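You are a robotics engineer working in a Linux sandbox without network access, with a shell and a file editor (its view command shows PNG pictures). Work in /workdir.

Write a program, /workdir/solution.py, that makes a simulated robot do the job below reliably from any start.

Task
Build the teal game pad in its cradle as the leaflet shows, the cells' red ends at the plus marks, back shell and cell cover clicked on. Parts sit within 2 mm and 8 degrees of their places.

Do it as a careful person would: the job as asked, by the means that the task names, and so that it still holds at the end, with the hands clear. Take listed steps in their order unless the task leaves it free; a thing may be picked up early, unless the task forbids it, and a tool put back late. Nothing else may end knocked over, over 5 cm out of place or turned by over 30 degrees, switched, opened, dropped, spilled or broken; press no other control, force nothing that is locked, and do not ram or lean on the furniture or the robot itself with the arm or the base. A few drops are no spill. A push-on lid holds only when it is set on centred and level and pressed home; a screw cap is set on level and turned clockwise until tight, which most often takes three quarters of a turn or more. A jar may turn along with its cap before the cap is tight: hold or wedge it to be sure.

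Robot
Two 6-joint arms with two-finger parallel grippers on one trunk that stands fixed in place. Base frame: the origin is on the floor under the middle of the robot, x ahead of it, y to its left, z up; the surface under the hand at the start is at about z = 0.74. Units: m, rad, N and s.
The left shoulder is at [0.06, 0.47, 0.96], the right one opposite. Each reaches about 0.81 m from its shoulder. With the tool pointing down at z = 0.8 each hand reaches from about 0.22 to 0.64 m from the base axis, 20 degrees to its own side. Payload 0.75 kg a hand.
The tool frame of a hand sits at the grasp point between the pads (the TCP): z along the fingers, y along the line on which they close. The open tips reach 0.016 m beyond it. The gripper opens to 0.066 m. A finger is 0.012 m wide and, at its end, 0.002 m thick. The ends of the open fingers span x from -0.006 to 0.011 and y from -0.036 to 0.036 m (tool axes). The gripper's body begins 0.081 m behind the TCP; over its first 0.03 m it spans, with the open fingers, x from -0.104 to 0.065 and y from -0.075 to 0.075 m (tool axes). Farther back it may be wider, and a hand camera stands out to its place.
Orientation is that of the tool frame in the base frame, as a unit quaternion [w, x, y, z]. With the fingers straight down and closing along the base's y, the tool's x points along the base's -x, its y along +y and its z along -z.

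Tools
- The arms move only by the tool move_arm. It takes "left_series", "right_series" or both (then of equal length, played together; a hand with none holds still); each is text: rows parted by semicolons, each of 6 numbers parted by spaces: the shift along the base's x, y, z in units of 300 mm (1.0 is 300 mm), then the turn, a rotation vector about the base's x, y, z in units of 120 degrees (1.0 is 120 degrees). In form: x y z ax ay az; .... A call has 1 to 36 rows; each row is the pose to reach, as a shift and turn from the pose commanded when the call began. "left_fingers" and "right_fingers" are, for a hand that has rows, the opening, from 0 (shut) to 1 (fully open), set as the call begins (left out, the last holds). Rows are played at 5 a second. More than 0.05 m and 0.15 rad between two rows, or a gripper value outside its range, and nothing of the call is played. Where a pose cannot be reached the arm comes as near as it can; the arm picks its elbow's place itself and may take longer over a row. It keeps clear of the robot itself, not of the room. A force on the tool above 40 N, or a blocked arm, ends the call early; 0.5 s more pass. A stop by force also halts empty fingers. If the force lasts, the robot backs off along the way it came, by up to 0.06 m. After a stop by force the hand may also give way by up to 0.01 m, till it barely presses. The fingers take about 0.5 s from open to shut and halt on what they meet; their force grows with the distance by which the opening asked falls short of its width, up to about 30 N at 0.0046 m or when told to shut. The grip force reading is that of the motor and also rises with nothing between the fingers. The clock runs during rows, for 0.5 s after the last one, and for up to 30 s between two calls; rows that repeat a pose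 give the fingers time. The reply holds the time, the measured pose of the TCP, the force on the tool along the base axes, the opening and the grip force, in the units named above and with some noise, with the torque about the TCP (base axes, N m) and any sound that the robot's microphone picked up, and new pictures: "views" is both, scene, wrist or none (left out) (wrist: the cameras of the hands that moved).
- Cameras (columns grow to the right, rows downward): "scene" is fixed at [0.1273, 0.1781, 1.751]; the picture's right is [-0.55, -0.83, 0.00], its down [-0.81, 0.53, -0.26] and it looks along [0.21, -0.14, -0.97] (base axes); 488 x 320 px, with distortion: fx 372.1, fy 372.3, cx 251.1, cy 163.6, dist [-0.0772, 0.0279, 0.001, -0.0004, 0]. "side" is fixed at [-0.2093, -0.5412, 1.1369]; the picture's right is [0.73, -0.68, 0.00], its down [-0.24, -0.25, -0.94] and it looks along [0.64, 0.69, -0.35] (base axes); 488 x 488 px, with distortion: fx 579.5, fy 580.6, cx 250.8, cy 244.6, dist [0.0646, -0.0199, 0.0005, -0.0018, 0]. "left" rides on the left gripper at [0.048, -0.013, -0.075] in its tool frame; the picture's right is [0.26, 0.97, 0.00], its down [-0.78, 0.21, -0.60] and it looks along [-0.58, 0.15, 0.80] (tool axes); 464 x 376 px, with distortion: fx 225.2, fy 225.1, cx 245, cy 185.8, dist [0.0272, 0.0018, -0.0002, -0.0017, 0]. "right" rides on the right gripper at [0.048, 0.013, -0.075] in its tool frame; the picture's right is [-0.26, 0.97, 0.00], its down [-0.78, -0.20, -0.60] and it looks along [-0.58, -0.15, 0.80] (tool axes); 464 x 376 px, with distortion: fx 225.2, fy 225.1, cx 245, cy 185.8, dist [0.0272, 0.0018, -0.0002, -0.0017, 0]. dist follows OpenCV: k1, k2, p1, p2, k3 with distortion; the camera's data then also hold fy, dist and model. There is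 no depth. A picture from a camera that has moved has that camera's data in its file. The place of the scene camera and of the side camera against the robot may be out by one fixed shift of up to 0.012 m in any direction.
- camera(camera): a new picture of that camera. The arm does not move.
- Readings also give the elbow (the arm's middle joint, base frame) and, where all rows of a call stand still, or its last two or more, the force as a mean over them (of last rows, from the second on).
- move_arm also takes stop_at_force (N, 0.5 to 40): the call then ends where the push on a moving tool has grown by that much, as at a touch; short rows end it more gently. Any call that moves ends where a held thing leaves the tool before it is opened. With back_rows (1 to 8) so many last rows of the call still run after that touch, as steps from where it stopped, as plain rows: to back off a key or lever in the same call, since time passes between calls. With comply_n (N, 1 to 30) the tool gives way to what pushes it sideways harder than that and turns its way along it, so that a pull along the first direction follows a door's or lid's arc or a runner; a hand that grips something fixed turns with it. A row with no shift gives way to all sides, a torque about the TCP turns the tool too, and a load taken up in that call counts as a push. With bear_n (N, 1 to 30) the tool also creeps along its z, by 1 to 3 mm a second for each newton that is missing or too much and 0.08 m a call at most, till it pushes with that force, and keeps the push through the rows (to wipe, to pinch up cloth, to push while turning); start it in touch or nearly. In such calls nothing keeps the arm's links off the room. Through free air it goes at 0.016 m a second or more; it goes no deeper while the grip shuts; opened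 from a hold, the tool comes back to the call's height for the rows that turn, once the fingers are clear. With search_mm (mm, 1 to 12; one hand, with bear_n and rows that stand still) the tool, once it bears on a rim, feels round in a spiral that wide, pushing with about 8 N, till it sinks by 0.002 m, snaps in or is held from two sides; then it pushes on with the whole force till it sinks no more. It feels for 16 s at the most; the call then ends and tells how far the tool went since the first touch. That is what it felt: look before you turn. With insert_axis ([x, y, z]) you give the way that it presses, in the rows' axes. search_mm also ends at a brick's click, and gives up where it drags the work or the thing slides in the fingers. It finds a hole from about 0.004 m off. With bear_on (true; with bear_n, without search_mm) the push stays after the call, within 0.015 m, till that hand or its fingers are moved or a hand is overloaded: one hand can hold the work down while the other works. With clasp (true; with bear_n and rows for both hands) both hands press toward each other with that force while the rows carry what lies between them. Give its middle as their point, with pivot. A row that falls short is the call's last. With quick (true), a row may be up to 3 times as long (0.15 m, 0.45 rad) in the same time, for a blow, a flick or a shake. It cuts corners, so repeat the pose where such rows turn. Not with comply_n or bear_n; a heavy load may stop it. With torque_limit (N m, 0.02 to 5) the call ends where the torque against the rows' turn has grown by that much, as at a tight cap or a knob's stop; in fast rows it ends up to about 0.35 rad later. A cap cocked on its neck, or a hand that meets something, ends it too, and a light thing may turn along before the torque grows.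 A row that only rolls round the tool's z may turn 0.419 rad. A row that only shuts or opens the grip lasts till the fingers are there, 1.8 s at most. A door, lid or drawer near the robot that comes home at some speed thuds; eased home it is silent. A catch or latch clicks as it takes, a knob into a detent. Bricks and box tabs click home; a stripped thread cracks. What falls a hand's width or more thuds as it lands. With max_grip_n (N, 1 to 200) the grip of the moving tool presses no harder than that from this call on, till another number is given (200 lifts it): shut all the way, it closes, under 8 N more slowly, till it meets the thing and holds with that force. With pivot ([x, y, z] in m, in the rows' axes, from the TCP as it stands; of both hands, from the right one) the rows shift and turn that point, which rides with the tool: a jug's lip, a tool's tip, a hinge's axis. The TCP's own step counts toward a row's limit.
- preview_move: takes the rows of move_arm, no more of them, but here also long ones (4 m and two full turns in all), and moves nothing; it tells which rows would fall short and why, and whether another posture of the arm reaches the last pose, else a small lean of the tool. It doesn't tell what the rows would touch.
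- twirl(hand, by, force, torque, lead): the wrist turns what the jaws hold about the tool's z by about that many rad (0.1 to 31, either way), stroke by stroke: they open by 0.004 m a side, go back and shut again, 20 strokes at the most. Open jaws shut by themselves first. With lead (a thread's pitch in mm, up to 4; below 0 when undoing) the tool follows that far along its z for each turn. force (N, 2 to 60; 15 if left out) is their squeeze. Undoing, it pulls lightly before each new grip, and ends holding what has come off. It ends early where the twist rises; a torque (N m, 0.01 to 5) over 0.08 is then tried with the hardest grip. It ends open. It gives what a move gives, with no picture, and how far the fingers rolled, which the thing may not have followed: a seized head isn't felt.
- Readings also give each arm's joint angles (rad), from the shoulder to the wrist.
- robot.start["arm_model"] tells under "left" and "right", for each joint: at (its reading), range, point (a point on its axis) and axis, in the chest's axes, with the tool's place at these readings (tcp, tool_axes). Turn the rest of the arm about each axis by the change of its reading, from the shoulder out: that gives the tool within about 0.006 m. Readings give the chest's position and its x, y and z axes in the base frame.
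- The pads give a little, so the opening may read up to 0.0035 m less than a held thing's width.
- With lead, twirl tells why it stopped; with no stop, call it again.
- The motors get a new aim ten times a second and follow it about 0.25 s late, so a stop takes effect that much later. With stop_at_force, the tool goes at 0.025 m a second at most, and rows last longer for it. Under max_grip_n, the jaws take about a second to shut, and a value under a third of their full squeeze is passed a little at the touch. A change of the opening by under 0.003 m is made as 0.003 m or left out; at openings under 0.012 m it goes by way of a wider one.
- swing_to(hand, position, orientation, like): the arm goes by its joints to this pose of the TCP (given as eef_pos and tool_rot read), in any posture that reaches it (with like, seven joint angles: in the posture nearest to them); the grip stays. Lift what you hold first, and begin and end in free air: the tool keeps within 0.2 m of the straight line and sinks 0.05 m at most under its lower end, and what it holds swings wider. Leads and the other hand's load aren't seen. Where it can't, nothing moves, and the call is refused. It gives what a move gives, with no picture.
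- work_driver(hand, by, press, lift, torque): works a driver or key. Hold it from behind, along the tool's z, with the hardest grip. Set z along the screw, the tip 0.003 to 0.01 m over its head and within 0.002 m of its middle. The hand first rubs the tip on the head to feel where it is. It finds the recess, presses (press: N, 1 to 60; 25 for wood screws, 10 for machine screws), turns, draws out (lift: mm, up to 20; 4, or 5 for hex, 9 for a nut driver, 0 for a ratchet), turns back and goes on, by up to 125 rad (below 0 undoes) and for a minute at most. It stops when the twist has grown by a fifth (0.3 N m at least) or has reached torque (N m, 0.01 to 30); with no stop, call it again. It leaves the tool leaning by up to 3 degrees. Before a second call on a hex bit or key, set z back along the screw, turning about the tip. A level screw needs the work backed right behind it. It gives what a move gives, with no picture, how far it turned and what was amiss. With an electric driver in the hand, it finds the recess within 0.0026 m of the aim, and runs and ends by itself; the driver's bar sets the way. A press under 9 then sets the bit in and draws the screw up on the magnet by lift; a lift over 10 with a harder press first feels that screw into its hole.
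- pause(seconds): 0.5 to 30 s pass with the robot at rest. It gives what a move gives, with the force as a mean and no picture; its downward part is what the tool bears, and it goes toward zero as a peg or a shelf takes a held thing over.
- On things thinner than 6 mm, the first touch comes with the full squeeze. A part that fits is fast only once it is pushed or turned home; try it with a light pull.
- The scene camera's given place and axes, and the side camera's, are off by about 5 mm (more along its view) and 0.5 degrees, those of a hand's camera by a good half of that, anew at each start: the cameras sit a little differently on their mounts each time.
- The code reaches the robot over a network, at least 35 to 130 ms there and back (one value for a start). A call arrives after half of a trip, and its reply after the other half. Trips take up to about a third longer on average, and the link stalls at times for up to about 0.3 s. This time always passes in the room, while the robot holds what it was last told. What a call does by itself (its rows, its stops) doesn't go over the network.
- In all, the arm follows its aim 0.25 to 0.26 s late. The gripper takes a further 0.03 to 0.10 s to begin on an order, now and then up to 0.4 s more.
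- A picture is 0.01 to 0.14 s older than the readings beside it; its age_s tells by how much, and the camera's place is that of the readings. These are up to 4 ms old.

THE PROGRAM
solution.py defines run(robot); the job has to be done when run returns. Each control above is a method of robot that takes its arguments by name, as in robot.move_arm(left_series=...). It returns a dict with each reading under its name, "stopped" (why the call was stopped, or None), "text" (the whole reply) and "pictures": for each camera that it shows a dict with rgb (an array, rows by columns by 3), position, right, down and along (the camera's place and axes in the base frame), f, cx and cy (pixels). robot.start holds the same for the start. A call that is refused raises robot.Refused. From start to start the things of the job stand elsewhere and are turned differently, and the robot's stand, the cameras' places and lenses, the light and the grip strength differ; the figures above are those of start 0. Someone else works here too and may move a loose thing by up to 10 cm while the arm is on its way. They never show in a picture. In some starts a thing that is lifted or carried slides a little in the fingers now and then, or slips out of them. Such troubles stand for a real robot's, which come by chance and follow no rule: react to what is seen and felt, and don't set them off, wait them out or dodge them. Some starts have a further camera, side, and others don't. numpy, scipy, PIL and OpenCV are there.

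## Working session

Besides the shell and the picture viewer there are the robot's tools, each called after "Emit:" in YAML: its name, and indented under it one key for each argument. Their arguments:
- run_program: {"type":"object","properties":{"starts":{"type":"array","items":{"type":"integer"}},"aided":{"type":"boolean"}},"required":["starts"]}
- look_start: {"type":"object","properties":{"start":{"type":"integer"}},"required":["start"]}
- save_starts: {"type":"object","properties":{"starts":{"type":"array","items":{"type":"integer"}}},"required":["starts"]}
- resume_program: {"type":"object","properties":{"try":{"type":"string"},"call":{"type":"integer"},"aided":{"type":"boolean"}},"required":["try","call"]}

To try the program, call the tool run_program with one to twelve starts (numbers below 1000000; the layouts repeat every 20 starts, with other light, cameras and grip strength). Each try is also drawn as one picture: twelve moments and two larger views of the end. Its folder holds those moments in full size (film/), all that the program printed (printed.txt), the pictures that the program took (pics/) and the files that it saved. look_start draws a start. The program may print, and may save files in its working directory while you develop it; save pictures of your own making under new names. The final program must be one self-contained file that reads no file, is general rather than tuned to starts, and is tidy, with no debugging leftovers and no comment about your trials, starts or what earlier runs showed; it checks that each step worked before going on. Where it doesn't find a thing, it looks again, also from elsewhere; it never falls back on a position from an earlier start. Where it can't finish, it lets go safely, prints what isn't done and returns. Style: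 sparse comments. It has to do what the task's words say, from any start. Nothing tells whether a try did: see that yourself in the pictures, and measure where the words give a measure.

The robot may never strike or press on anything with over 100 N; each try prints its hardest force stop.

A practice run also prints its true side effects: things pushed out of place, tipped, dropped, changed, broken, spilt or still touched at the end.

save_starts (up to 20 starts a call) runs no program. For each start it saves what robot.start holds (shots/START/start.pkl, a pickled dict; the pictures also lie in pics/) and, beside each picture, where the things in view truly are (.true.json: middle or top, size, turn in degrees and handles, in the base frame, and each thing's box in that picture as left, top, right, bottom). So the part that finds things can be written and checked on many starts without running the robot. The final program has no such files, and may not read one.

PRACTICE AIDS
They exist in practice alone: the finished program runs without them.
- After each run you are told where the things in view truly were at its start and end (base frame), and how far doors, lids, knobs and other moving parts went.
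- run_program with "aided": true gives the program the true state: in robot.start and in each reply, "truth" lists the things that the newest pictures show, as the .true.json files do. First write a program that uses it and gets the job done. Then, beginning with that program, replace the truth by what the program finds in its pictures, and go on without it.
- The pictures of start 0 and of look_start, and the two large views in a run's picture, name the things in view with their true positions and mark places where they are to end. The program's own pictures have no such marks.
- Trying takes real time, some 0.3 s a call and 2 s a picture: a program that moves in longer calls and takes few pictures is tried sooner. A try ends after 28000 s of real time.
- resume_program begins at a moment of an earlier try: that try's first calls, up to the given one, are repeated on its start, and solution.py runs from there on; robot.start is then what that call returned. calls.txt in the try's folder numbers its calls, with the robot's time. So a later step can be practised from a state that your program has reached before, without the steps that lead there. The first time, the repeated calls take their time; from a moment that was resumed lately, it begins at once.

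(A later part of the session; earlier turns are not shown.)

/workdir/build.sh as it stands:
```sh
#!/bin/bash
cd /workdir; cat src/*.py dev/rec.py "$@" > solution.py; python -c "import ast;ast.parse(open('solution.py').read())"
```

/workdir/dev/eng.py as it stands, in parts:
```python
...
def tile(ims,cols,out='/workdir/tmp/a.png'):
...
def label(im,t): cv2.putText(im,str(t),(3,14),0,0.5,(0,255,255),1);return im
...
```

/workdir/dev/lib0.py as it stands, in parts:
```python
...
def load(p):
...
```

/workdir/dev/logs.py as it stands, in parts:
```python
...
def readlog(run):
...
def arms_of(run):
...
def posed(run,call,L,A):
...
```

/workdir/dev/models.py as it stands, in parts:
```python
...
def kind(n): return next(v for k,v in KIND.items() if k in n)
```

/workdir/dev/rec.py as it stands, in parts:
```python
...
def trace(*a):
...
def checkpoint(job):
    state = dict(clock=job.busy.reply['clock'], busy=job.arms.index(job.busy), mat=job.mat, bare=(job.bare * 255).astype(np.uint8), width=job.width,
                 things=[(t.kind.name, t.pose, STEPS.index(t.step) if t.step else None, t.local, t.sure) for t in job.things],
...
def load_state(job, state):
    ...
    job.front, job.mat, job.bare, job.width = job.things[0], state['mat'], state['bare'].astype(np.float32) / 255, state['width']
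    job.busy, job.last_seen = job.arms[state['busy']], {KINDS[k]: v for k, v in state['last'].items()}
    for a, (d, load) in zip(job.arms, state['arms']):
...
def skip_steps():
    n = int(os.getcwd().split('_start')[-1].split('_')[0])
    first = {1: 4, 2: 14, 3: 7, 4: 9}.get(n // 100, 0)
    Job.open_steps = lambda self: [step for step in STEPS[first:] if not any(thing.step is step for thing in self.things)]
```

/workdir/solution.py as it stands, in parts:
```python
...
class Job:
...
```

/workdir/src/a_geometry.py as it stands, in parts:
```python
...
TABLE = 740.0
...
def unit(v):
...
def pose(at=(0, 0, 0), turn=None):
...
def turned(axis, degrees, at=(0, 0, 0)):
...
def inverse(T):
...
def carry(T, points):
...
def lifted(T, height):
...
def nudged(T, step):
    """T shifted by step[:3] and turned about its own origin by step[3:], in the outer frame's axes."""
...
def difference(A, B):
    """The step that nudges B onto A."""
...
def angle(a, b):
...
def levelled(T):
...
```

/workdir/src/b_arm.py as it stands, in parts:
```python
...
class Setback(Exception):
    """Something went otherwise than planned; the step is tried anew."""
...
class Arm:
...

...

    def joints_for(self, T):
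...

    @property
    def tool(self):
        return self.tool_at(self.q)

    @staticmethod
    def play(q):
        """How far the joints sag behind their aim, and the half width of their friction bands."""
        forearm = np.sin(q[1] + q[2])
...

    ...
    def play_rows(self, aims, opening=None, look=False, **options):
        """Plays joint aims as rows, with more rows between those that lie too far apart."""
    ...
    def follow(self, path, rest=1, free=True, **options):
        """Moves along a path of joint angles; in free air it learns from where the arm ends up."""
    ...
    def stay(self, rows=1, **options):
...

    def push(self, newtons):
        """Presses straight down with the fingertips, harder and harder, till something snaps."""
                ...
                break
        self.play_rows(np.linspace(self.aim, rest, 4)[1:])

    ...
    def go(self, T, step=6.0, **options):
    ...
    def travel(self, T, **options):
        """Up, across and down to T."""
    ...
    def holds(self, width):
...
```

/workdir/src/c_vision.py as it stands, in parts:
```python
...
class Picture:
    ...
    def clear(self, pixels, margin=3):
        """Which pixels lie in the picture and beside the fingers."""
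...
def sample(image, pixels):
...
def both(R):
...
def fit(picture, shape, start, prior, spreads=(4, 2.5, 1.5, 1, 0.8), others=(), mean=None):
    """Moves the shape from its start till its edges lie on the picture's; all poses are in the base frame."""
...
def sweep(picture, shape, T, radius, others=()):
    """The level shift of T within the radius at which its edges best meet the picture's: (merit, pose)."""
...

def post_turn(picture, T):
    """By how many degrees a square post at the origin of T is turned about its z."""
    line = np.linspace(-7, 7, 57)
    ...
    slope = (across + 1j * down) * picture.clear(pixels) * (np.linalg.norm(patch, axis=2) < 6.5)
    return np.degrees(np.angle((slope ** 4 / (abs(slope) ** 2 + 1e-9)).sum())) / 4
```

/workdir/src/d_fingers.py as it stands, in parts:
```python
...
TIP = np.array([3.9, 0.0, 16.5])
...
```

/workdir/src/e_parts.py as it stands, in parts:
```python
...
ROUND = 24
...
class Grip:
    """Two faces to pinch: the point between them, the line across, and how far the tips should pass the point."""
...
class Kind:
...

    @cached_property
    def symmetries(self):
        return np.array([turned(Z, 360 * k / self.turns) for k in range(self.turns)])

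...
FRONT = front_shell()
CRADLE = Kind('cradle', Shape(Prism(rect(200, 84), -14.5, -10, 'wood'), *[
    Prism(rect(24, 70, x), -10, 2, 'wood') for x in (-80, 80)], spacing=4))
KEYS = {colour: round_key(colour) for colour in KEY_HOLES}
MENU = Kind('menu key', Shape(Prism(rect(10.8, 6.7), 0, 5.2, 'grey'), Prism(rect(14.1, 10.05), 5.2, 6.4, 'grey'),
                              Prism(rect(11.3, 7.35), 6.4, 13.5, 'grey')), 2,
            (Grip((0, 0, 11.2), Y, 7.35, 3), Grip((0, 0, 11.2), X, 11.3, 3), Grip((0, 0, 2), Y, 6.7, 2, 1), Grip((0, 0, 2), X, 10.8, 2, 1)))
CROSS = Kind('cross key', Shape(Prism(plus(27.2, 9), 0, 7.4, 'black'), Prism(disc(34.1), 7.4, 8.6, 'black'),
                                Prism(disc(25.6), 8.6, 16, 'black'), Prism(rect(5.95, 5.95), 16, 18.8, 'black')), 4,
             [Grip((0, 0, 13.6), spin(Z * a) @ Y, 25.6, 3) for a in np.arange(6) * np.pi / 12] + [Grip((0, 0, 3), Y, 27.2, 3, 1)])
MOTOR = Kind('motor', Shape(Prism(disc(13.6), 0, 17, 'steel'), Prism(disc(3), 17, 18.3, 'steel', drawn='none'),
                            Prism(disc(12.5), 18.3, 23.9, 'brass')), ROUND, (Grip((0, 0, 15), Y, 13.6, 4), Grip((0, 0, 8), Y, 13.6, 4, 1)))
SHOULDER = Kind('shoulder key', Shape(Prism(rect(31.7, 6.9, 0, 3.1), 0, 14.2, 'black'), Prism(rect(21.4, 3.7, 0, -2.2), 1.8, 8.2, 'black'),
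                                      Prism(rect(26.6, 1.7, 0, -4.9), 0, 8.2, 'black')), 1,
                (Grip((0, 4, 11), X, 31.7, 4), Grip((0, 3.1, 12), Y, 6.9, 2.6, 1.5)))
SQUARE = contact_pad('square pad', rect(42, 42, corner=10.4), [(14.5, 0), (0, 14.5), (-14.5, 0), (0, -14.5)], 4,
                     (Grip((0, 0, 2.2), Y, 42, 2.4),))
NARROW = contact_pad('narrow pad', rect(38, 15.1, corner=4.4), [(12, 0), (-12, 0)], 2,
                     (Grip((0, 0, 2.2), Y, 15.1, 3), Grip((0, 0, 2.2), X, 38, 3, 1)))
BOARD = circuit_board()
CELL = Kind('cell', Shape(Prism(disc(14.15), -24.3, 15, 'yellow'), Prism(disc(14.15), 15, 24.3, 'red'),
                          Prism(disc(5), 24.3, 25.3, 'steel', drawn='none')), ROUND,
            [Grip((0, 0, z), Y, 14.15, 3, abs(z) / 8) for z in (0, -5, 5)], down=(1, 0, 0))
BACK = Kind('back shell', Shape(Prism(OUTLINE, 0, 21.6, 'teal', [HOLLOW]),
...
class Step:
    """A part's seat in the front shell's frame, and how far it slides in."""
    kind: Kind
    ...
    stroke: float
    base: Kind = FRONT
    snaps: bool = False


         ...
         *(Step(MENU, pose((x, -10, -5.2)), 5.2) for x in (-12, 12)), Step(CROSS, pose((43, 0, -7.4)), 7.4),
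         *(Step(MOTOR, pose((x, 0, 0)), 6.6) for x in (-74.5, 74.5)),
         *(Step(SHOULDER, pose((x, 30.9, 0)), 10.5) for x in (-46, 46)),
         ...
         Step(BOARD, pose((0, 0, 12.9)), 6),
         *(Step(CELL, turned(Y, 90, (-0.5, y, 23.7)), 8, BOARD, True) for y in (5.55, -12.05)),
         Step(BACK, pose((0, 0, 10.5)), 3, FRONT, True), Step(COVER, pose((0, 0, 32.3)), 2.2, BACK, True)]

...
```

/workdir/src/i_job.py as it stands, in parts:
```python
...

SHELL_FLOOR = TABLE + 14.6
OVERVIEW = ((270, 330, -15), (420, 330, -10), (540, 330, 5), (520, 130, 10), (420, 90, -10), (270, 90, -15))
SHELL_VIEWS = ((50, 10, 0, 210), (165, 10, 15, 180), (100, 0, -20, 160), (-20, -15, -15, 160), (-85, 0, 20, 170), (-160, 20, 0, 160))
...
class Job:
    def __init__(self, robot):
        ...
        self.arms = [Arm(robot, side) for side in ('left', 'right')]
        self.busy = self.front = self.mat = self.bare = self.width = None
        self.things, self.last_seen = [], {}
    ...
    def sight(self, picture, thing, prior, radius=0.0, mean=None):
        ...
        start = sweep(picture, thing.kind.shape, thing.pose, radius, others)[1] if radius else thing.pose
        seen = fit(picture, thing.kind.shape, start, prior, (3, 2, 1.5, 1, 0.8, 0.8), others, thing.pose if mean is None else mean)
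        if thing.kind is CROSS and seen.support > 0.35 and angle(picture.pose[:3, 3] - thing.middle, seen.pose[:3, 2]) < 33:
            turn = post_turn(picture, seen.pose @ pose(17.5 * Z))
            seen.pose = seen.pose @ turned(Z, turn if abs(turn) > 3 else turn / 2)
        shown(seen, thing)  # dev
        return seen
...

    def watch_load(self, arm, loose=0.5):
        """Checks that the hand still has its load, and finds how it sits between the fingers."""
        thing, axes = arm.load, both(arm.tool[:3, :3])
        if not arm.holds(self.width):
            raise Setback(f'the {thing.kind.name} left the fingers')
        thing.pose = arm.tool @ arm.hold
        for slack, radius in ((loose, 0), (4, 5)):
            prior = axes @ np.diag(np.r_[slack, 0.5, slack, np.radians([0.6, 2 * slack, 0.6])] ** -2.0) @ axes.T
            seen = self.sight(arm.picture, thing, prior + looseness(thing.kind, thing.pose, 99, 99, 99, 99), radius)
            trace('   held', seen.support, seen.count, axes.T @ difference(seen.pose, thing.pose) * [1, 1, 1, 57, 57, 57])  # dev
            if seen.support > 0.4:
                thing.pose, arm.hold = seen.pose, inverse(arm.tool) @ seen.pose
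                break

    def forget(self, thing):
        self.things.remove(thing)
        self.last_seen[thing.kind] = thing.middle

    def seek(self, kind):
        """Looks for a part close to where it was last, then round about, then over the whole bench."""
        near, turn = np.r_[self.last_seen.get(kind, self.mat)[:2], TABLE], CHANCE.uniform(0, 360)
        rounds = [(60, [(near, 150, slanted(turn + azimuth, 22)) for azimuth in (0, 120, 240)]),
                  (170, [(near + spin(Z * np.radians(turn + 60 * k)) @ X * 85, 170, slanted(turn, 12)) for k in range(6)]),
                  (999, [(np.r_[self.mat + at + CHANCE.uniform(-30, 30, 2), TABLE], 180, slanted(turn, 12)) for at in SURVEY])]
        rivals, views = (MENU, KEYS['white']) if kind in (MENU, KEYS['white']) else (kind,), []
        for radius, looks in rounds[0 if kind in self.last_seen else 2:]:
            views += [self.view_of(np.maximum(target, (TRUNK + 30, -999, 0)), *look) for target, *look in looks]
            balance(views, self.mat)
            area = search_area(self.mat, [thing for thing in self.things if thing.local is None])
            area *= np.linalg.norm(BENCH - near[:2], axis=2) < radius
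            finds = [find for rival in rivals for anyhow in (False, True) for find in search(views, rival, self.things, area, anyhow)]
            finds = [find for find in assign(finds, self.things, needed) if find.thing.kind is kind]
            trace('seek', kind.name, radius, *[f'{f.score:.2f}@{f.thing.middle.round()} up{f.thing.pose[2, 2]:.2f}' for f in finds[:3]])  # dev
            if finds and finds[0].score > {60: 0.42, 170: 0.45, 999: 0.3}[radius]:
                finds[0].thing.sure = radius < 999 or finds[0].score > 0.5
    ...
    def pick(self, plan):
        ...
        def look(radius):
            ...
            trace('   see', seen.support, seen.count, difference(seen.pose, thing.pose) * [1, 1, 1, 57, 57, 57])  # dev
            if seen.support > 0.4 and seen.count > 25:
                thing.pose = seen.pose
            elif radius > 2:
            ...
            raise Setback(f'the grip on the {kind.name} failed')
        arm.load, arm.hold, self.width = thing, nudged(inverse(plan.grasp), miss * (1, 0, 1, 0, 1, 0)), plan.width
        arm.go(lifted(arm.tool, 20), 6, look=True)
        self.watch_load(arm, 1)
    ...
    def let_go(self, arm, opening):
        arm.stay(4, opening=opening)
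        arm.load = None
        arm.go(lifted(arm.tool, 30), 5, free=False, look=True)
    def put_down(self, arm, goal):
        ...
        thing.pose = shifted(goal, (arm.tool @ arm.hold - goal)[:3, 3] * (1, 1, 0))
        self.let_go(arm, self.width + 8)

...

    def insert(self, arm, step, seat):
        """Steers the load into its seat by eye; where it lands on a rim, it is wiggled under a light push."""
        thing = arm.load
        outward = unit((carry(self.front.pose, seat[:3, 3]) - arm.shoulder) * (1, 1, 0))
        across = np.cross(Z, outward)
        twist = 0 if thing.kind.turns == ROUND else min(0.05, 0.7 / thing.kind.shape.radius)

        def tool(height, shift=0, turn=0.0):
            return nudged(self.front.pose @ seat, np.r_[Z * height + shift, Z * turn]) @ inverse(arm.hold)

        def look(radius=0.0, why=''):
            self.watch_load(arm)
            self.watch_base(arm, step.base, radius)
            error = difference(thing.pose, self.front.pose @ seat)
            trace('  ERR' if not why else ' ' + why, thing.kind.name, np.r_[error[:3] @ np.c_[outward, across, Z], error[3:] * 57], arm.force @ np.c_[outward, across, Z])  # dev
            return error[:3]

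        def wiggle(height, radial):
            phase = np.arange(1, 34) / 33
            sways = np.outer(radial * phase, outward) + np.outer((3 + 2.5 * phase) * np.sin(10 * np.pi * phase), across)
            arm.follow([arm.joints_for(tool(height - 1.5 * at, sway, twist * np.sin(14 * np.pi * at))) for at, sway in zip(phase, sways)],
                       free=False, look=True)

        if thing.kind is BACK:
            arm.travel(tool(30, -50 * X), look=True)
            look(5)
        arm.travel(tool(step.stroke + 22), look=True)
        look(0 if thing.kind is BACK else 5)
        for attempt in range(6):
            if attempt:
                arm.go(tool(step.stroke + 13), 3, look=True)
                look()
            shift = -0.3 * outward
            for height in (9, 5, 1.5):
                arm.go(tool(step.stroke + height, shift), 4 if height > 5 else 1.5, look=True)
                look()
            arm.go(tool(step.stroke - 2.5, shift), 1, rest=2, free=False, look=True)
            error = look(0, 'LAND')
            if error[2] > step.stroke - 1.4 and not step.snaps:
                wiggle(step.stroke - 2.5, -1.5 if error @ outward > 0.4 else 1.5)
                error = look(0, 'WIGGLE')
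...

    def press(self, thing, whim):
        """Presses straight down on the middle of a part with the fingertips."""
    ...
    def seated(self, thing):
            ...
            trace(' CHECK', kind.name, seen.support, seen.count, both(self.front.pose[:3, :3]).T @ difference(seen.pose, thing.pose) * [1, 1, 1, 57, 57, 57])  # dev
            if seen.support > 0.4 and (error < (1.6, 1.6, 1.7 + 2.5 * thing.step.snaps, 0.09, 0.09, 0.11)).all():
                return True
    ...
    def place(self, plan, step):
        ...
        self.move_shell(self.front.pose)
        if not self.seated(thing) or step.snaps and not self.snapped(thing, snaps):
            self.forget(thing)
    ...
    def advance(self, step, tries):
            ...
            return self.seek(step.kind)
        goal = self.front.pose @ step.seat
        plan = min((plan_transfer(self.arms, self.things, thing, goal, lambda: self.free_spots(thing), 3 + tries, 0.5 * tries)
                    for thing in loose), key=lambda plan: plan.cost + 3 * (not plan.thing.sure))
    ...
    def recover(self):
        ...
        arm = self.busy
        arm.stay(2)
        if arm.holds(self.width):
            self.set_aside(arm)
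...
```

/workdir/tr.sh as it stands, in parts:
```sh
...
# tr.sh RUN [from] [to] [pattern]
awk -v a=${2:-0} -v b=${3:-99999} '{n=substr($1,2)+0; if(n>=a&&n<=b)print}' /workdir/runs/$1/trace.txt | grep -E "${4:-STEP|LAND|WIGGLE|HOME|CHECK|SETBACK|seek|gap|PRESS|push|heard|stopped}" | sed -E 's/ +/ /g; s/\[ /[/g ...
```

View /workdir/tmp/a.png

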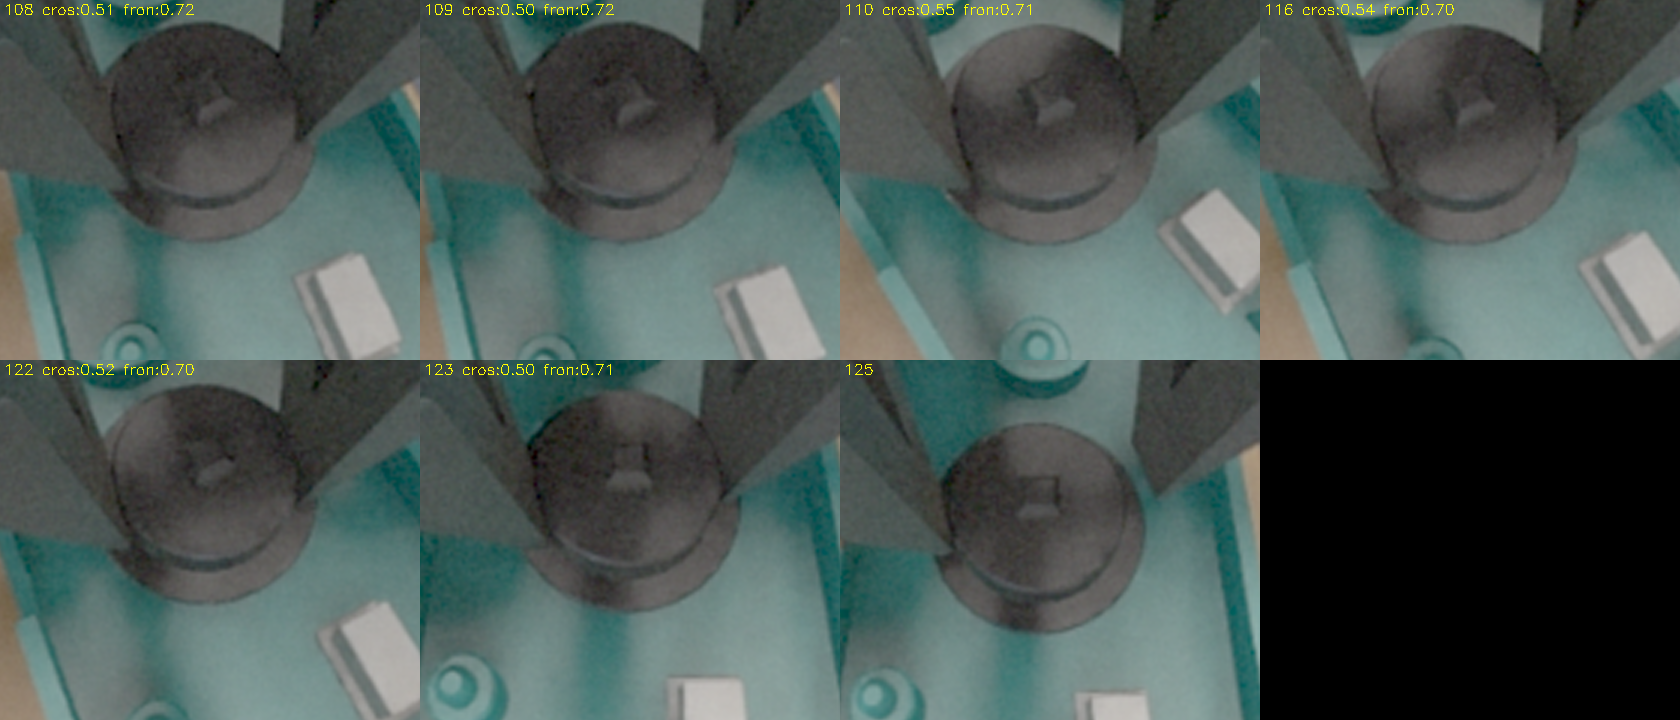

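```bash
cd /workdir && cat > dev/t51.py <<'E'
exec(open('/workdir/dev/logs.py').read())
def moment(picture, T, r=6.5):
    line = np.linspace(-7, 7, 57)
    patch = np.stack([*np.meshgrid(line, line), np.zeros((57, 57))], -1)
    pixels = picture.pixels(carry(T, patch))
    down, across = np.gradient(cv2.GaussianBlur(sample(picture.tones, pixels).mean(2), (0, 0), 1.2))
    slope = (across + 1j * down) * picture.clear(pixels) * (np.linalg.norm(patch, axis=2) < r)
    return (slope ** 4 / (abs(slope) ** 2 + 1e-9)).sum()/(abs(slope)**2).sum(), cv2.resize(sample(picture.tones, pixels).mean(2),None,fx=2,fy=2)
ims=[]
for run in ['020_start42','020_start43','020_start104','020_start105','014_start112']:
    L=readlog(run);A=arms_of(run);print(run)
    st=pickle.load(open(sorted(glob.glob(f'/workdir/runs/{run}/states/*.pkl'),key=lambda f:int(f.split('/')[-1][:-4]))[0],'rb'))
    T0=[t[1] for t in st['things'] if t[0]=='cross key'][0]
    out=[]
    for l in L:
        if l['what']=='call' and l['reply'].get('pictures') and l['call']<275:
            p=posed(run,l['call'],L,A);eye=p.pose[:3,3];m=T0[:3,3]+Z*17
            d=np.linalg.norm(eye-m);a=angle(eye-m,Z)
            if d>215 or a>48 or not p.clear(p.pixels(m[None]),25)[0] or p.gap<26: continue
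            s=fit(p,CROSS.shape,sweep(p,CROSS.shape,levelled(T0),6)[1],looseness(CROSS,T0,6,.5,.5,1),(3,2,1.5,1,.8,.8))
            if s.support<.27: continue
            U=pose(s.pose[:3,3]+17.5*Z)
            z,im=moment(p,U)
            out.append(f"{l['call']}:d{d:.0f} a{a:.0f} {np.degrees(np.angle(z))/4:.1f} c{abs(z):.2f}")
            im=cv2.normalize(im,None,0,255,cv2.NORM_MINMAX).astype(np.uint8);ims.append(label(np.dstack([im]*3),f"{l['call']} {np.degrees(np.angle(z))/4:.0f}"))
    print(' | '.join(out))
tile(ims,13)
E
python dev/t51.py
```

```text
020_start42
42:d200 a29 34.4 c0.53 | 44:d198 a30 33.9 c0.55 | 213:d138 a9 33.6 c0.48 | 214:d116 a9 33.7 c0.62 | 215:d111 a11 32.5 c0.61 | 216:d101 a11 33.0 c0.66
020_start43
38:d198 a33 21.6 c0.43 | 39:d185 a26 20.5 c0.48 | 165:d127 a16 22.0 c0.39 | 166:d165 a22 19.5 c0.41 | 167:d156 a19 21.3 c0.56 | 168:d155 a20 21.8 c0.51 | 169:d125 a15 26.3 c0.40 | 170:d165 a23 17.9 c0.48 | 171:d155 a19 19.7 c0.52 | 172:d146 a14 19.9 c0.48 | 173:d125 a16 20.5 c0.47 | 174:d155 a19 21.3 c0.54 | 175:d156 a20 19.2 c0.45 | 176:d165 a22 21.7 c0.37 | 177:d125 a16 23.7 c0.43
020_start104
43:d215 a36 -29.3 c0.55 | 44:d185 a21 -29.9 c0.39 | 45:d189 a22 -28.4 c0.59 | 87:d128 a16 -29.1 c0.41 | 88:d109 a19 -29.1 c0.46 | 89:d104 a20 -29.2 c0.50 | 90:d93 a22 -28.0 c0.51 | 91:d113 a17 -28.0 c0.50 | 92:d109 a20 -27.8 c0.44 | 93:d104 a20 -31.1 c0.43 | 94:d94 a21 -29.4 c0.59 | 95:d113 a17 -30.0 c0.50 | 96:d110 a19 -31.4 c0.37 | 97:d103 a19 -30.1 c0.49 | 98:d95 a21 -29.0 c0.60 | 99:d115 a17 -30.0 c0.53 | 100:d109 a19 -32.0 c0.52 | 101:d103 a19 -29.1 c0.60 | 102:d94 a23 -30.7 c0.47
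020_start105
52:d174 a9 -38.5 c0.51 | 93:d130 a16 -39.2 c0.48 | 94:d112 a19 -37.3 c0.38 | 95:d107 a20 -37.9 c0.40 | 96:d99 a21 -35.4 c0.39 | 97:d123 a17 -38.8 c0.45 | 98:d112 a19 -37.4 c0.43 | 99:d105 a20 -39.6 c0.54 | 100:d98 a22 -35.8 c0.52
014_start112
42:d195 a29 -9.6 c0.32 | 50:d130 a8 -11.3 c0.30 | 51:d111 a9 -8.1 c0.50 | 52:d105 a9 -9.0 c0.58 | 53:d95 a10 -8.8 c0.59 | 54:d114 a9 -9.6 c0.47 | 55:d112 a8 -8.6 c0.52 | 56:d106 a10 -9.6 c0.49 | 57:d95 a10 -10.1 c0.60 | 60:d123 a9 -10.3 c0.30 | 61:d159 a19 -11.7 c0.42 | 62:d170 a19 -11.1 c0.45
```

View /workdir/tmp/a.png

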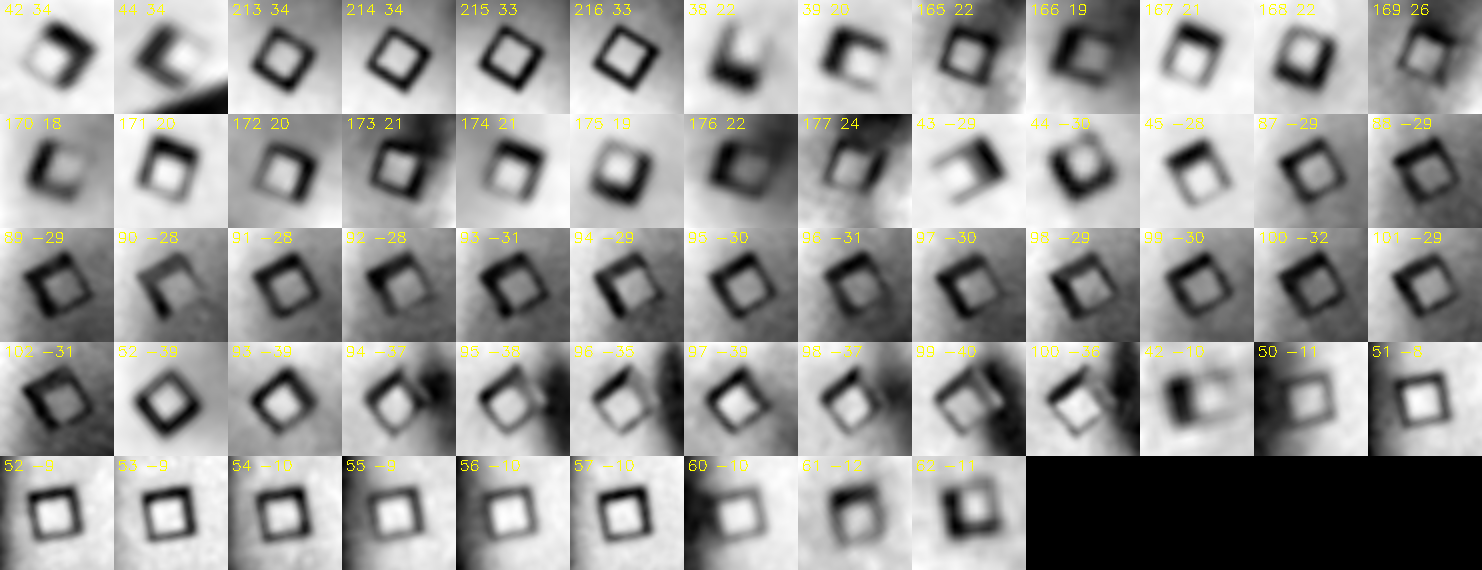

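```bash
cd /workdir && W=140 ./tr.sh 020_start42 212 224 'see|held|gap'; python dev/show.py 020_start42 "[216,218,219,224,230,272]" "s=3.2,half=(90,70),cols=3,gam=.45,only='cross'"
```

```text
[213] see 0.49 268 [0.7 -0.3 -0.28 -0.03 -0.06 -0.75]
[214] see 0.58 262 [-0.49 -0.01 -0.21 -0.06 -0.1 -0.03]
[215] see 0.62 251 [0.13 -0. -0.03 0.09 -0.04 -0.56]
[216] see 0.65 242 [0.19 0.03 -0.28 -0.05 0.01 0.19]
[217] gap 24.1 25.6 18.1 miss [0.02 0.59 -0.4 -0.14 -0.11 -0.06]
[218] held 0.15 193 [1.16 0.15 0.58 0.05 -1.14 0.02]
[218] held 0.29 186 [2.27 0.14 -1.64 0.02 -13.48 0.01]
[219] held 0.1 180 [0.21 -0.09 0.06 -0.02 -0.22 -0.01]
[219] held 0.32 209 [3.38 0.16 7.44 0.02 12.64 0.]
[220] held 0.09 177 [0.19 -0.06 0.07 -0.02 -0.2 -0.01]
[220] held 0.34 206 [4.26 0.32 6.01 0.05 15.62 0.02]
[221] held 0.1 177 [0.24 -0.01 0.12 0. -0.21 0.]
[221] held 0.34 206 [4.56 0.54 5.06 0.02 15.52 0.]
[222] held 0.11 182 [0.28 -0.04 0.1 -0.01 -0.16 -0.]
[222] held 0.27 200 [3.47 0.01 0.9 -0.01 4.25 -0.]
[223] held 0.13 188 [0.45 -0.05 0.21 -0.02 -0.37 -0.01]
[223] held 0.32 185 [3.26 0.11 1.95 0.04 4.44 0.01]
[224] held 0.13 181 [0.31 -0.04 0.16 -0.02 -0.31 -0.01]
[224] held 0.3 187 [4.01 0.05 -0.13 0.03 5.82 0.01]
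```

View /workdir/tmp/a.png

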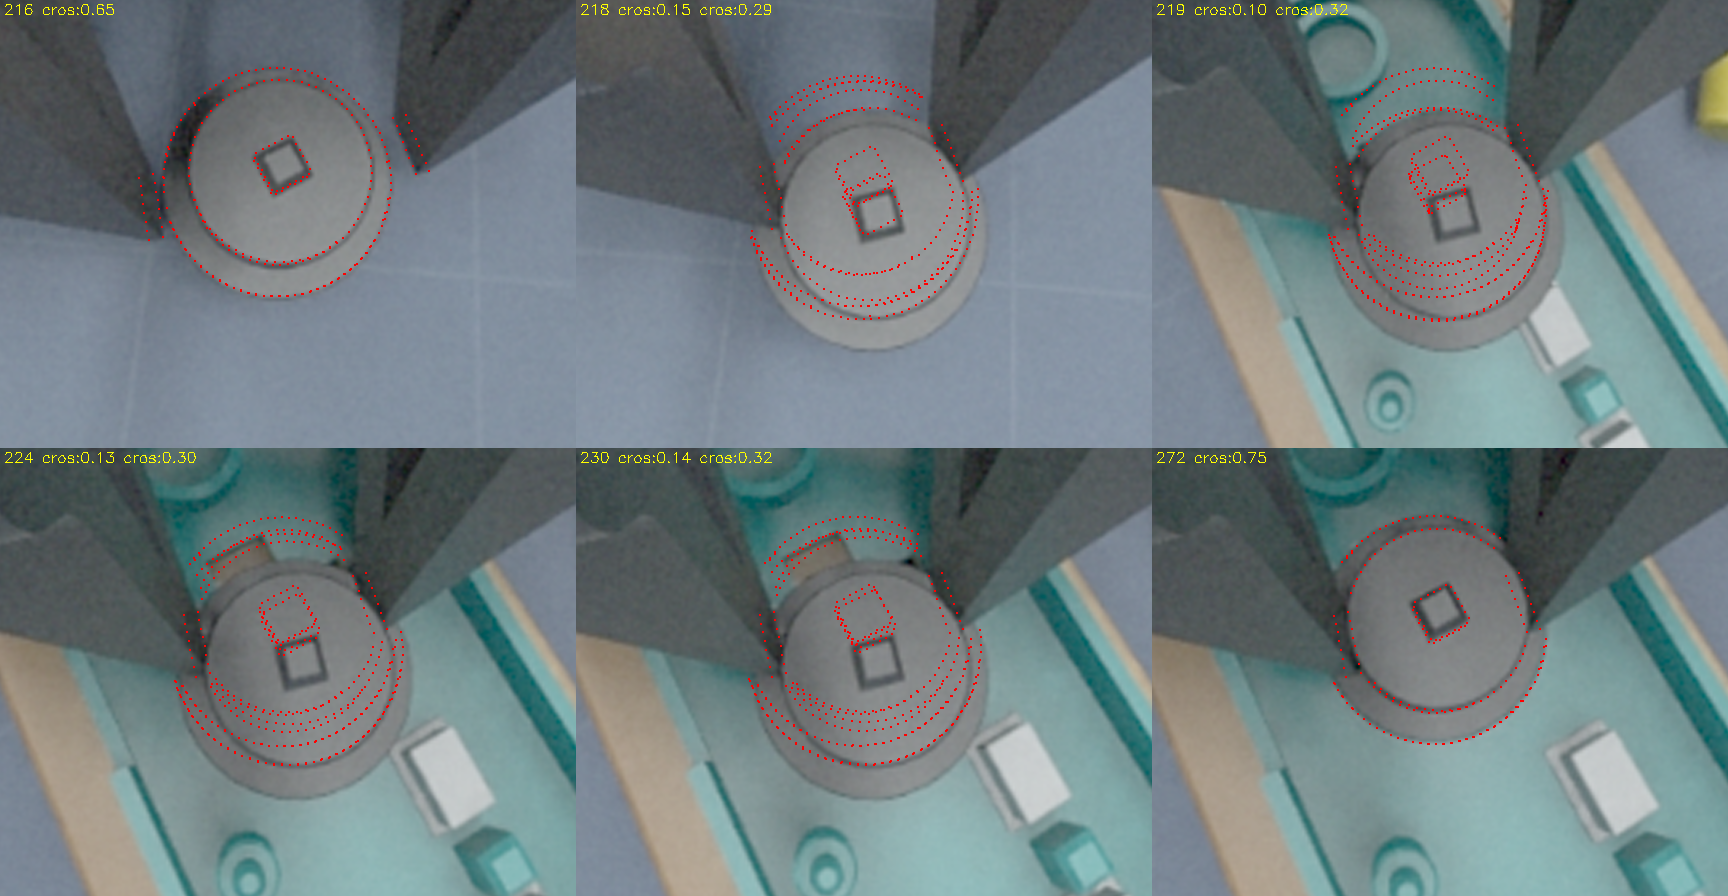

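```bash
cd /workdir
python - <<'E'
import re
def sub(path, old, new, count=1):
    s=open(path).read()
    assert old in s, (path, old[:60])
    open(path,'w').write(s.replace(old,new,count))
J='src/i_job.py'
sub(J,'''        seen = fit(picture, thing.kind.shape, start, prior, (3, 2, 1.5, 1, 0.8, 0.8), others, thing.pose if mean is None else mean)
        if thing.kind is CROSS and seen.support > 0.35 and angle(picture.pose[:3, 3] - thing.middle, seen.pose[:3, 2]) < 33:
            turn = post_turn(picture, seen.pose @ pose(17.5 * Z))
            seen.pose = seen.pose @ turned(Z, turn if abs(turn) > 3 else turn / 2)
''','''        seen = fit(picture, thing.kind.shape, start, prior, (3, 2, 1.5, 1, 0.8, 0.8), others, thing.pose if mean is None else mean)
''')
s=open(J).read()
a=s.index('    def watch_load(');b=s.index('    def forget(')
s=s[:a]+'''    def watch_load(self, arm, loose=0.5):
        """Finds how the load sits between the fingers; tells whether that is still about as it was taken."""
        thing, axes, expected = arm.load, both(arm.tool[:3, :3]), arm.tool @ arm.hold
        if arm.gap < EMPTY:
            raise Setback(f'the {thing.kind.name} left the fingers')

        def sight(turn, slack, radius):
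            thing.pose = arm.tool @ turned(Y, turn, TIP) @ pose(-TIP) @ arm.hold
            prior = axes @ np.diag(np.r_[slack, 0.5, slack, np.radians([0.6, 2 * slack, 0.6])] ** -2.0) @ axes.T
            return self.sight(arm.picture, thing, prior + looseness(thing.kind, thing.pose, 99, 99, 99, 99), radius)

        seen = sight(0, loose, 0)
        if seen.support < 0.42:
            wide = max((sight(turn, 4, 13) for turn in (0, -14, 14, -28, 28)), key=lambda seen: seen.support)
            seen = wide if wide.support > max(seen.support + 0.13, 0.38) else seen
        trace('   held', seen.support, seen.count, axes.T @ difference(seen.pose, expected) * [1, 1, 1, 57, 57, 57])  # dev
        thing.pose = seen.pose if seen.support > thing.kind.clarity else expected
        arm.hold = inverse(arm.tool) @ thing.pose
        slide = np.linalg.norm(difference(inverse(arm.hold) @ pose(TIP), self.grasp @ pose(TIP)).reshape(2, 3), axis=1)
        return seen.support > 0.24 and arm.holds(self.width) and (slide < (3.2, 0.15)).all()

    def read_turn(self, thing):
        """The cross key shows its turn only by the square post on its back."""
        moment = 0
        for azimuth in (0, 120, 240):
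            view = self.view_of(thing.middle, 125, slanted(azimuth, 13))
            seen = self.sight(view, thing, looseness(CROSS, thing.pose, 8, 0.5, 0.5, 1), 10)
            if seen.support > CROSS.clarity:
                thing.pose = seen.pose
                moment += squareness(view, seen.pose @ pose(17.5 * Z))
        trace('   turn', np.degrees(np.angle(moment)) / 4, abs(moment))  # dev
        thing.pose = thing.pose @ turned(Z, np.degrees(np.angle(moment)) / 4)

'''+s[b:]
a=s.index('    def insert(');b=s.index('    def press(')
s=s[:a]+'''    def insert(self, arm, step, seat):
        """Steers the load into its seat by eye; where it lands on a rim, it is wiggled under a light push."""
        thing = arm.load
        outward = unit((carry(self.front.pose, seat[:3, 3]) - arm.shoulder) * (1, 1, 0))
        across = np.cross(Z, outward)

        def tool(height, shift=0, turn=0.0):
            return nudged(self.front.pose @ seat, np.r_[Z * height + shift, Z * turn]) @ inverse(arm.hold)

        def look(radius=0.0, why=''):
            if not self.watch_load(arm) and radius:
                raise Setback(f'the {thing.kind.name} slid in the fingers')
            self.watch_base(arm, step.base, radius)
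            error = difference(thing.pose, self.front.pose @ seat)
            trace('  ERR' if not why else ' ' + why, thing.kind.name, np.r_[error[:3] @ np.c_[outward, across, Z], error[3:] * 57], arm.force @ np.c_[outward, across, Z])  # dev
            return error[2]

        def wiggle(height, count):
            phase = np.arange(1, 34) / 33
            swell = np.sin(np.pi * phase) ** 0.6
            twist = 0.07 * count if thing.kind is CROSS else min(0.05, 0.7 / thing.kind.shape.radius) * (thing.kind.turns != ROUND)
            sways = (np.outer((-1) ** count * (0.7 + 0.4 * count) * np.sin(2 * np.pi * phase), outward)
                     + np.outer((4 + count) * swell * np.sin(10 * np.pi * phase), across))
            turns = twist * swell * np.sin(7 * np.pi * phase)
            arm.follow([arm.joints_for(tool(height - 1.5 * at, *sway)) for at, *sway in zip(phase, sways, turns)], free=False, look=True)

        def sink():
            height, stalls = step.stroke + 1.5, 0
            for _ in range(8):
                aim, tight = height - 4 if height > 4.5 else -1, step.fit == 'tight' and height < step.stroke - 1.2
                if tight:
                    arm.go(tool(-1), 1, free=False)
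                    arm.push(19 + 8 * stalls, look=True)
                elif stalls:
                    wiggle(max(height - 2.7, -1), stalls)
                else:
                    arm.go(tool(aim, -0.3 * outward), 1, rest=2, free=False, look=True)
                before, height = height, look(0, 'PUSH' if tight else 'WIGGLE' if stalls else 'LAND')
                stalls = 0 if height < (before - 1.2 if stalls else aim + 1.4) else stalls + 1
                if height < 1.2 or stalls > (0 if step.fit == 'snap' else 2):
                    break
            return height < {'loose': min(2.2, step.stroke - 1), 'tight': step.stroke - 1.2, 'snap': np.inf}[step.fit]

        if thing.kind is BACK:
            arm.travel(tool(30, -50 * X), look=True)
            look(5)
        arm.travel(tool(step.stroke + 22), look=True)
        look(0 if thing.kind is BACK else 5)
        for attempt in range(4):
            if attempt:
                arm.go(tool(step.stroke + 13), 3, look=True)
                look(3)
            for height in (9, 5, 1.5):
                arm.go(tool(step.stroke + height, -0.3 * outward), 4 if height > 5 else 1.5, look=True)
                look()
            if sink():
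                return
        raise Setback(f'the {thing.kind.name} does not go in')

'''+s[b:]
open(J,'w').write(s)
sub(J,'''        self.busy = self.front = self.mat = self.bare = self.width = None''','''        self.busy = self.front = self.mat = self.bare = self.grasp = self.width = None''')
sub(J,'''if seen.support > 0.4 and seen.count > 25:
                thing.pose = seen.pose''','''if seen.support > kind.clarity and seen.count > 25:
                thing.pose = seen.pose''')
sub(J,'''        arm.load, arm.hold, self.width = thing, nudged(inverse(plan.grasp), miss * (1, 0, 1, 0, 1, 0)), plan.width
''','''        arm.load, arm.hold = thing, nudged(inverse(plan.grasp), miss * (1, 0, 1, 0, 1, 0))
        self.grasp, self.width = plan.grasp, plan.width
''')
sub(J,'''        arm.stay(4, opening=opening)
        arm.load = None''','''        arm.go(lifted(arm.tool, 0.8), 0.5, free=False)
        arm.stay(4, opening=opening)
        arm.load = None''')
sub(J,'''self.let_go(arm, self.width + 8)''','''self.let_go(arm, max(self.width, arm.gap) + 8)''')
sub(J,'''            if seen.support > 0.4 and (error < (1.6, 1.6, 1.7 + 2.5 * thing.step.snaps, 0.09, 0.09, 0.11)).all():''',
'''            if seen.support > kind.clarity and (error < (1.6, 1.6, 1.7 + 2.5 * (thing.step.fit == 'snap'), 0.09, 0.09, 0.11)).all():''')
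sub(J,'''step.snaps and not self.snapped''','''step.fit == 'snap' and not self.snapped''')
sub(J,'''        goal = self.front.pose @ step.seat
''','''        if step.kind is CROSS and loose[0].sure and loose[0].pose[2, 2] > 0.9:
            self.read_turn(loose[0])
        goal = self.front.pose @ step.seat
''')
sub(J,'''        arm.stay(2)
        if arm.holds(self.width):''','''        arm.stay(6)
        if arm.gap > EMPTY:''')
sub(J,'''SHELL_FLOOR = TABLE + 14.6''','''SHELL_FLOOR = TABLE + 14.6
EMPTY = 0.8''')
V='src/c_vision.py'
sub(V,'''def post_turn(picture, T):
    """By how many degrees a square post at the origin of T is turned about its z."""''','''def squareness(picture, T):
    """How clearly a square shows at the origin of T, as a complex number with four times its turn as the angle."""''')
sub(V,'''    return np.degrees(np.angle((slope ** 4 / (abs(slope) ** 2 + 1e-9)).sum())) / 4''','''    return (slope ** 4 / (abs(slope) ** 2 + 1e-9)).sum() / ((abs(slope) ** 2).sum() + 1e-9)''')
A='src/b_arm.py'
sub(A,'def push(self, newtons):','def push(self, newtons, **options):')
sub(A,'self.play_rows(np.linspace(self.aim, rest, 4)[1:])','self.play_rows(np.linspace(self.aim, rest, 4)[1:], **options)')
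P='src/e_parts.py'
sub(P,'''    @cached_property
    def symmetries(self):''','''    @property
    def clarity(self):
        """The least support at which a fit counts; glossy black parts show faint edges."""
        return 0.27 if self.shape.prisms[0].colour == 'black' else 0.37

    @cached_property
    def symmetries(self):''')
sub(P,'''    """A part's seat in the front shell's frame, and how far it slides in."""''','''    """A part's seat in the front shell's frame, how far it slides in, and whether it is loose, tight or snaps."""''')
sub(P,'''    base: Kind = FRONT
    snaps: bool = False''','''    fit: str = 'loose'
    base: Kind = FRONT''')
sub(P,'''pose((x, 0, 0)), 6.6)''','''pose((x, 0, 0)), 6.6, 'tight')''')
sub(P,'''8, BOARD, True)''','''8, 'snap', BOARD)''')
sub(P,'''3, FRONT, True), Step(COVER, pose((0, 0, 32.3)), 2.2, BACK, True)]''','''3, 'snap'), Step(COVER, pose((0, 0, 32.3)), 2.2, 'snap', BACK)]''')
sub(P,'''(Grip((0, 4, 11), X, 31.7, 4), Grip((0, 3.1, 12), Y, 6.9, 2.6, 1.5)))''','''(*(Grip((0, y, 11), X, 31.7, 4, y / 7) for y in (3.5, 5.5, 7)), Grip((0, 3.1, 12.6), Y, 6.9, 2.2, 3.5)))''')
sub(P,'''(Grip((0, 0, 15), Y, 13.6, 4), Grip((0, 0, 8), Y, 13.6, 4, 1)))''','''(Grip((0, 0, 16), Y, 13.6, 4), Grip((0, 0, 8), Y, 13.6, 4, 1)), 30)''')
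sub('dev/rec.py',"width=job.width,","width=job.width, grasp=job.grasp,")
sub('dev/rec.py',"    job.busy, job.last_seen =","    job.grasp = state.get('grasp')\n    job.busy, job.last_seen =")
sub('tr.sh','LAND|WIGGLE|HOME','LAND|WIGGLE|PUSH|turn')
E
./build.sh; cat > dev/t52.py <<'E'
exec(open('/workdir/dev/logs.py').read())
import time
for run,c in (('020_start307',91),('020_start409',49),('020_start42',274),('020_start104',161)):
    A=arms_of(run);arms=list(A.values())
    fs=sorted(glob.glob(f'/workdir/runs/{run}/states/*.pkl'),key=lambda f:abs(int(f.split('/')[-1][:-4])-c))
    st=pickle.load(open(fs[0],'rb'))
    K={k.name:k for k in [*KEYS.values(),MENU,CROSS,MOTOR,SHOULDER,SQUARE,NARROW,BOARD,CELL,BACK,COVER,FRONT,CRADLE]}
    things=[Thing(K[n],T,None if s is None else STEPS[s],*L) for n,T,s,*L in st['things']]
    for step in STEPS[9:11]:
        for t in things:
            if t.kind is SHOULDER and t.local is None:
                t0=time.time();p=plan_transfer(arms,things,t,things[0].pose@step.seat,lambda:[np.array([310.,0]),np.array([350.,150])],3)
                print(run,p.arm.side,round(p.cost,1),p.seats,p.width,carry(p.grasp,TIP).round(1),round(angle(p.pick[:3,2],-Z)),round(angle(p.put[:3,2],-Z)),round(time.time()-t0,1))
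E
python dev/t52.py
```

```text
020_start307 right 9.1 False 31.7 [0.  3.5 7. ] 0 0 2.3
020_start307 right 9.2 False 31.7 [0.  3.1 7. ] 6 6 1.8
020_start307 right 5.8 True 31.7 [0.  7.5 9.5] 18 18 0.1
020_start307 right 6.2 True 31.7 [0.  7.5 9.5] 18 18 0.1
020_start409 left 3.8 True 31.7 [0.  7.3 8.2] 6 6 0.1
020_start409 right 7.2 False 31.7 [0.  5.5 7. ] 1 0 1.8
020_start409 left 4.6 True 31.7 [0.  7.3 8.2] 6 6 0.1
020_start409 right 8.0 False 31.7 [0.  5.5 7. ] 1 0 1.7
020_start42 right 8.1 False 31.7 [0.  3.9 7. ] 6 6 1.7
020_start42 left 4.8 True 31.7 [0.  7.3 8.2] 6 6 0.1
020_start42 right 11.6 True 31.7 [ 0.   7.2 10.7] 30 30 0.1
020_start42 left 11.2 True 6.9 [ 0.4  3.1 11.8] 24 24 0.1
020_start104 right 10.4 False 31.7 [0.  3.5 7. ] 1 0 1.7
020_start104 right 10.7 False 31.7 [0.  3.1 7. ] 6 6 1.6
020_start104 right 5.5 True 31.7 [0.  7.5 9.5] 19 18 0.1
020_start104 right 6.2 True 31.7 [0.  7.5 9.5] 18 18 0.1
```

```bash
cd /workdir && python - <<'E'
s=open('dev/rec.py').read()
a=s.index('    first = {')
s=s[:a]+'''    todo = {1: STEPS[4:], 2: STEPS[14:], 3: STEPS[7:11] + STEPS[14:], 4: STEPS[9:11] + STEPS[14:]}.get(n // 100, STEPS)
    Job.open_steps = lambda self: [step for step in todo if not any(thing.step is step for thing in self.things)]
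'''
open('dev/rec.py','w').write(s)
E
./build.sh; python -c "import ast;ast.parse(open('solution.py').read())"
```

```text
(no output)
```

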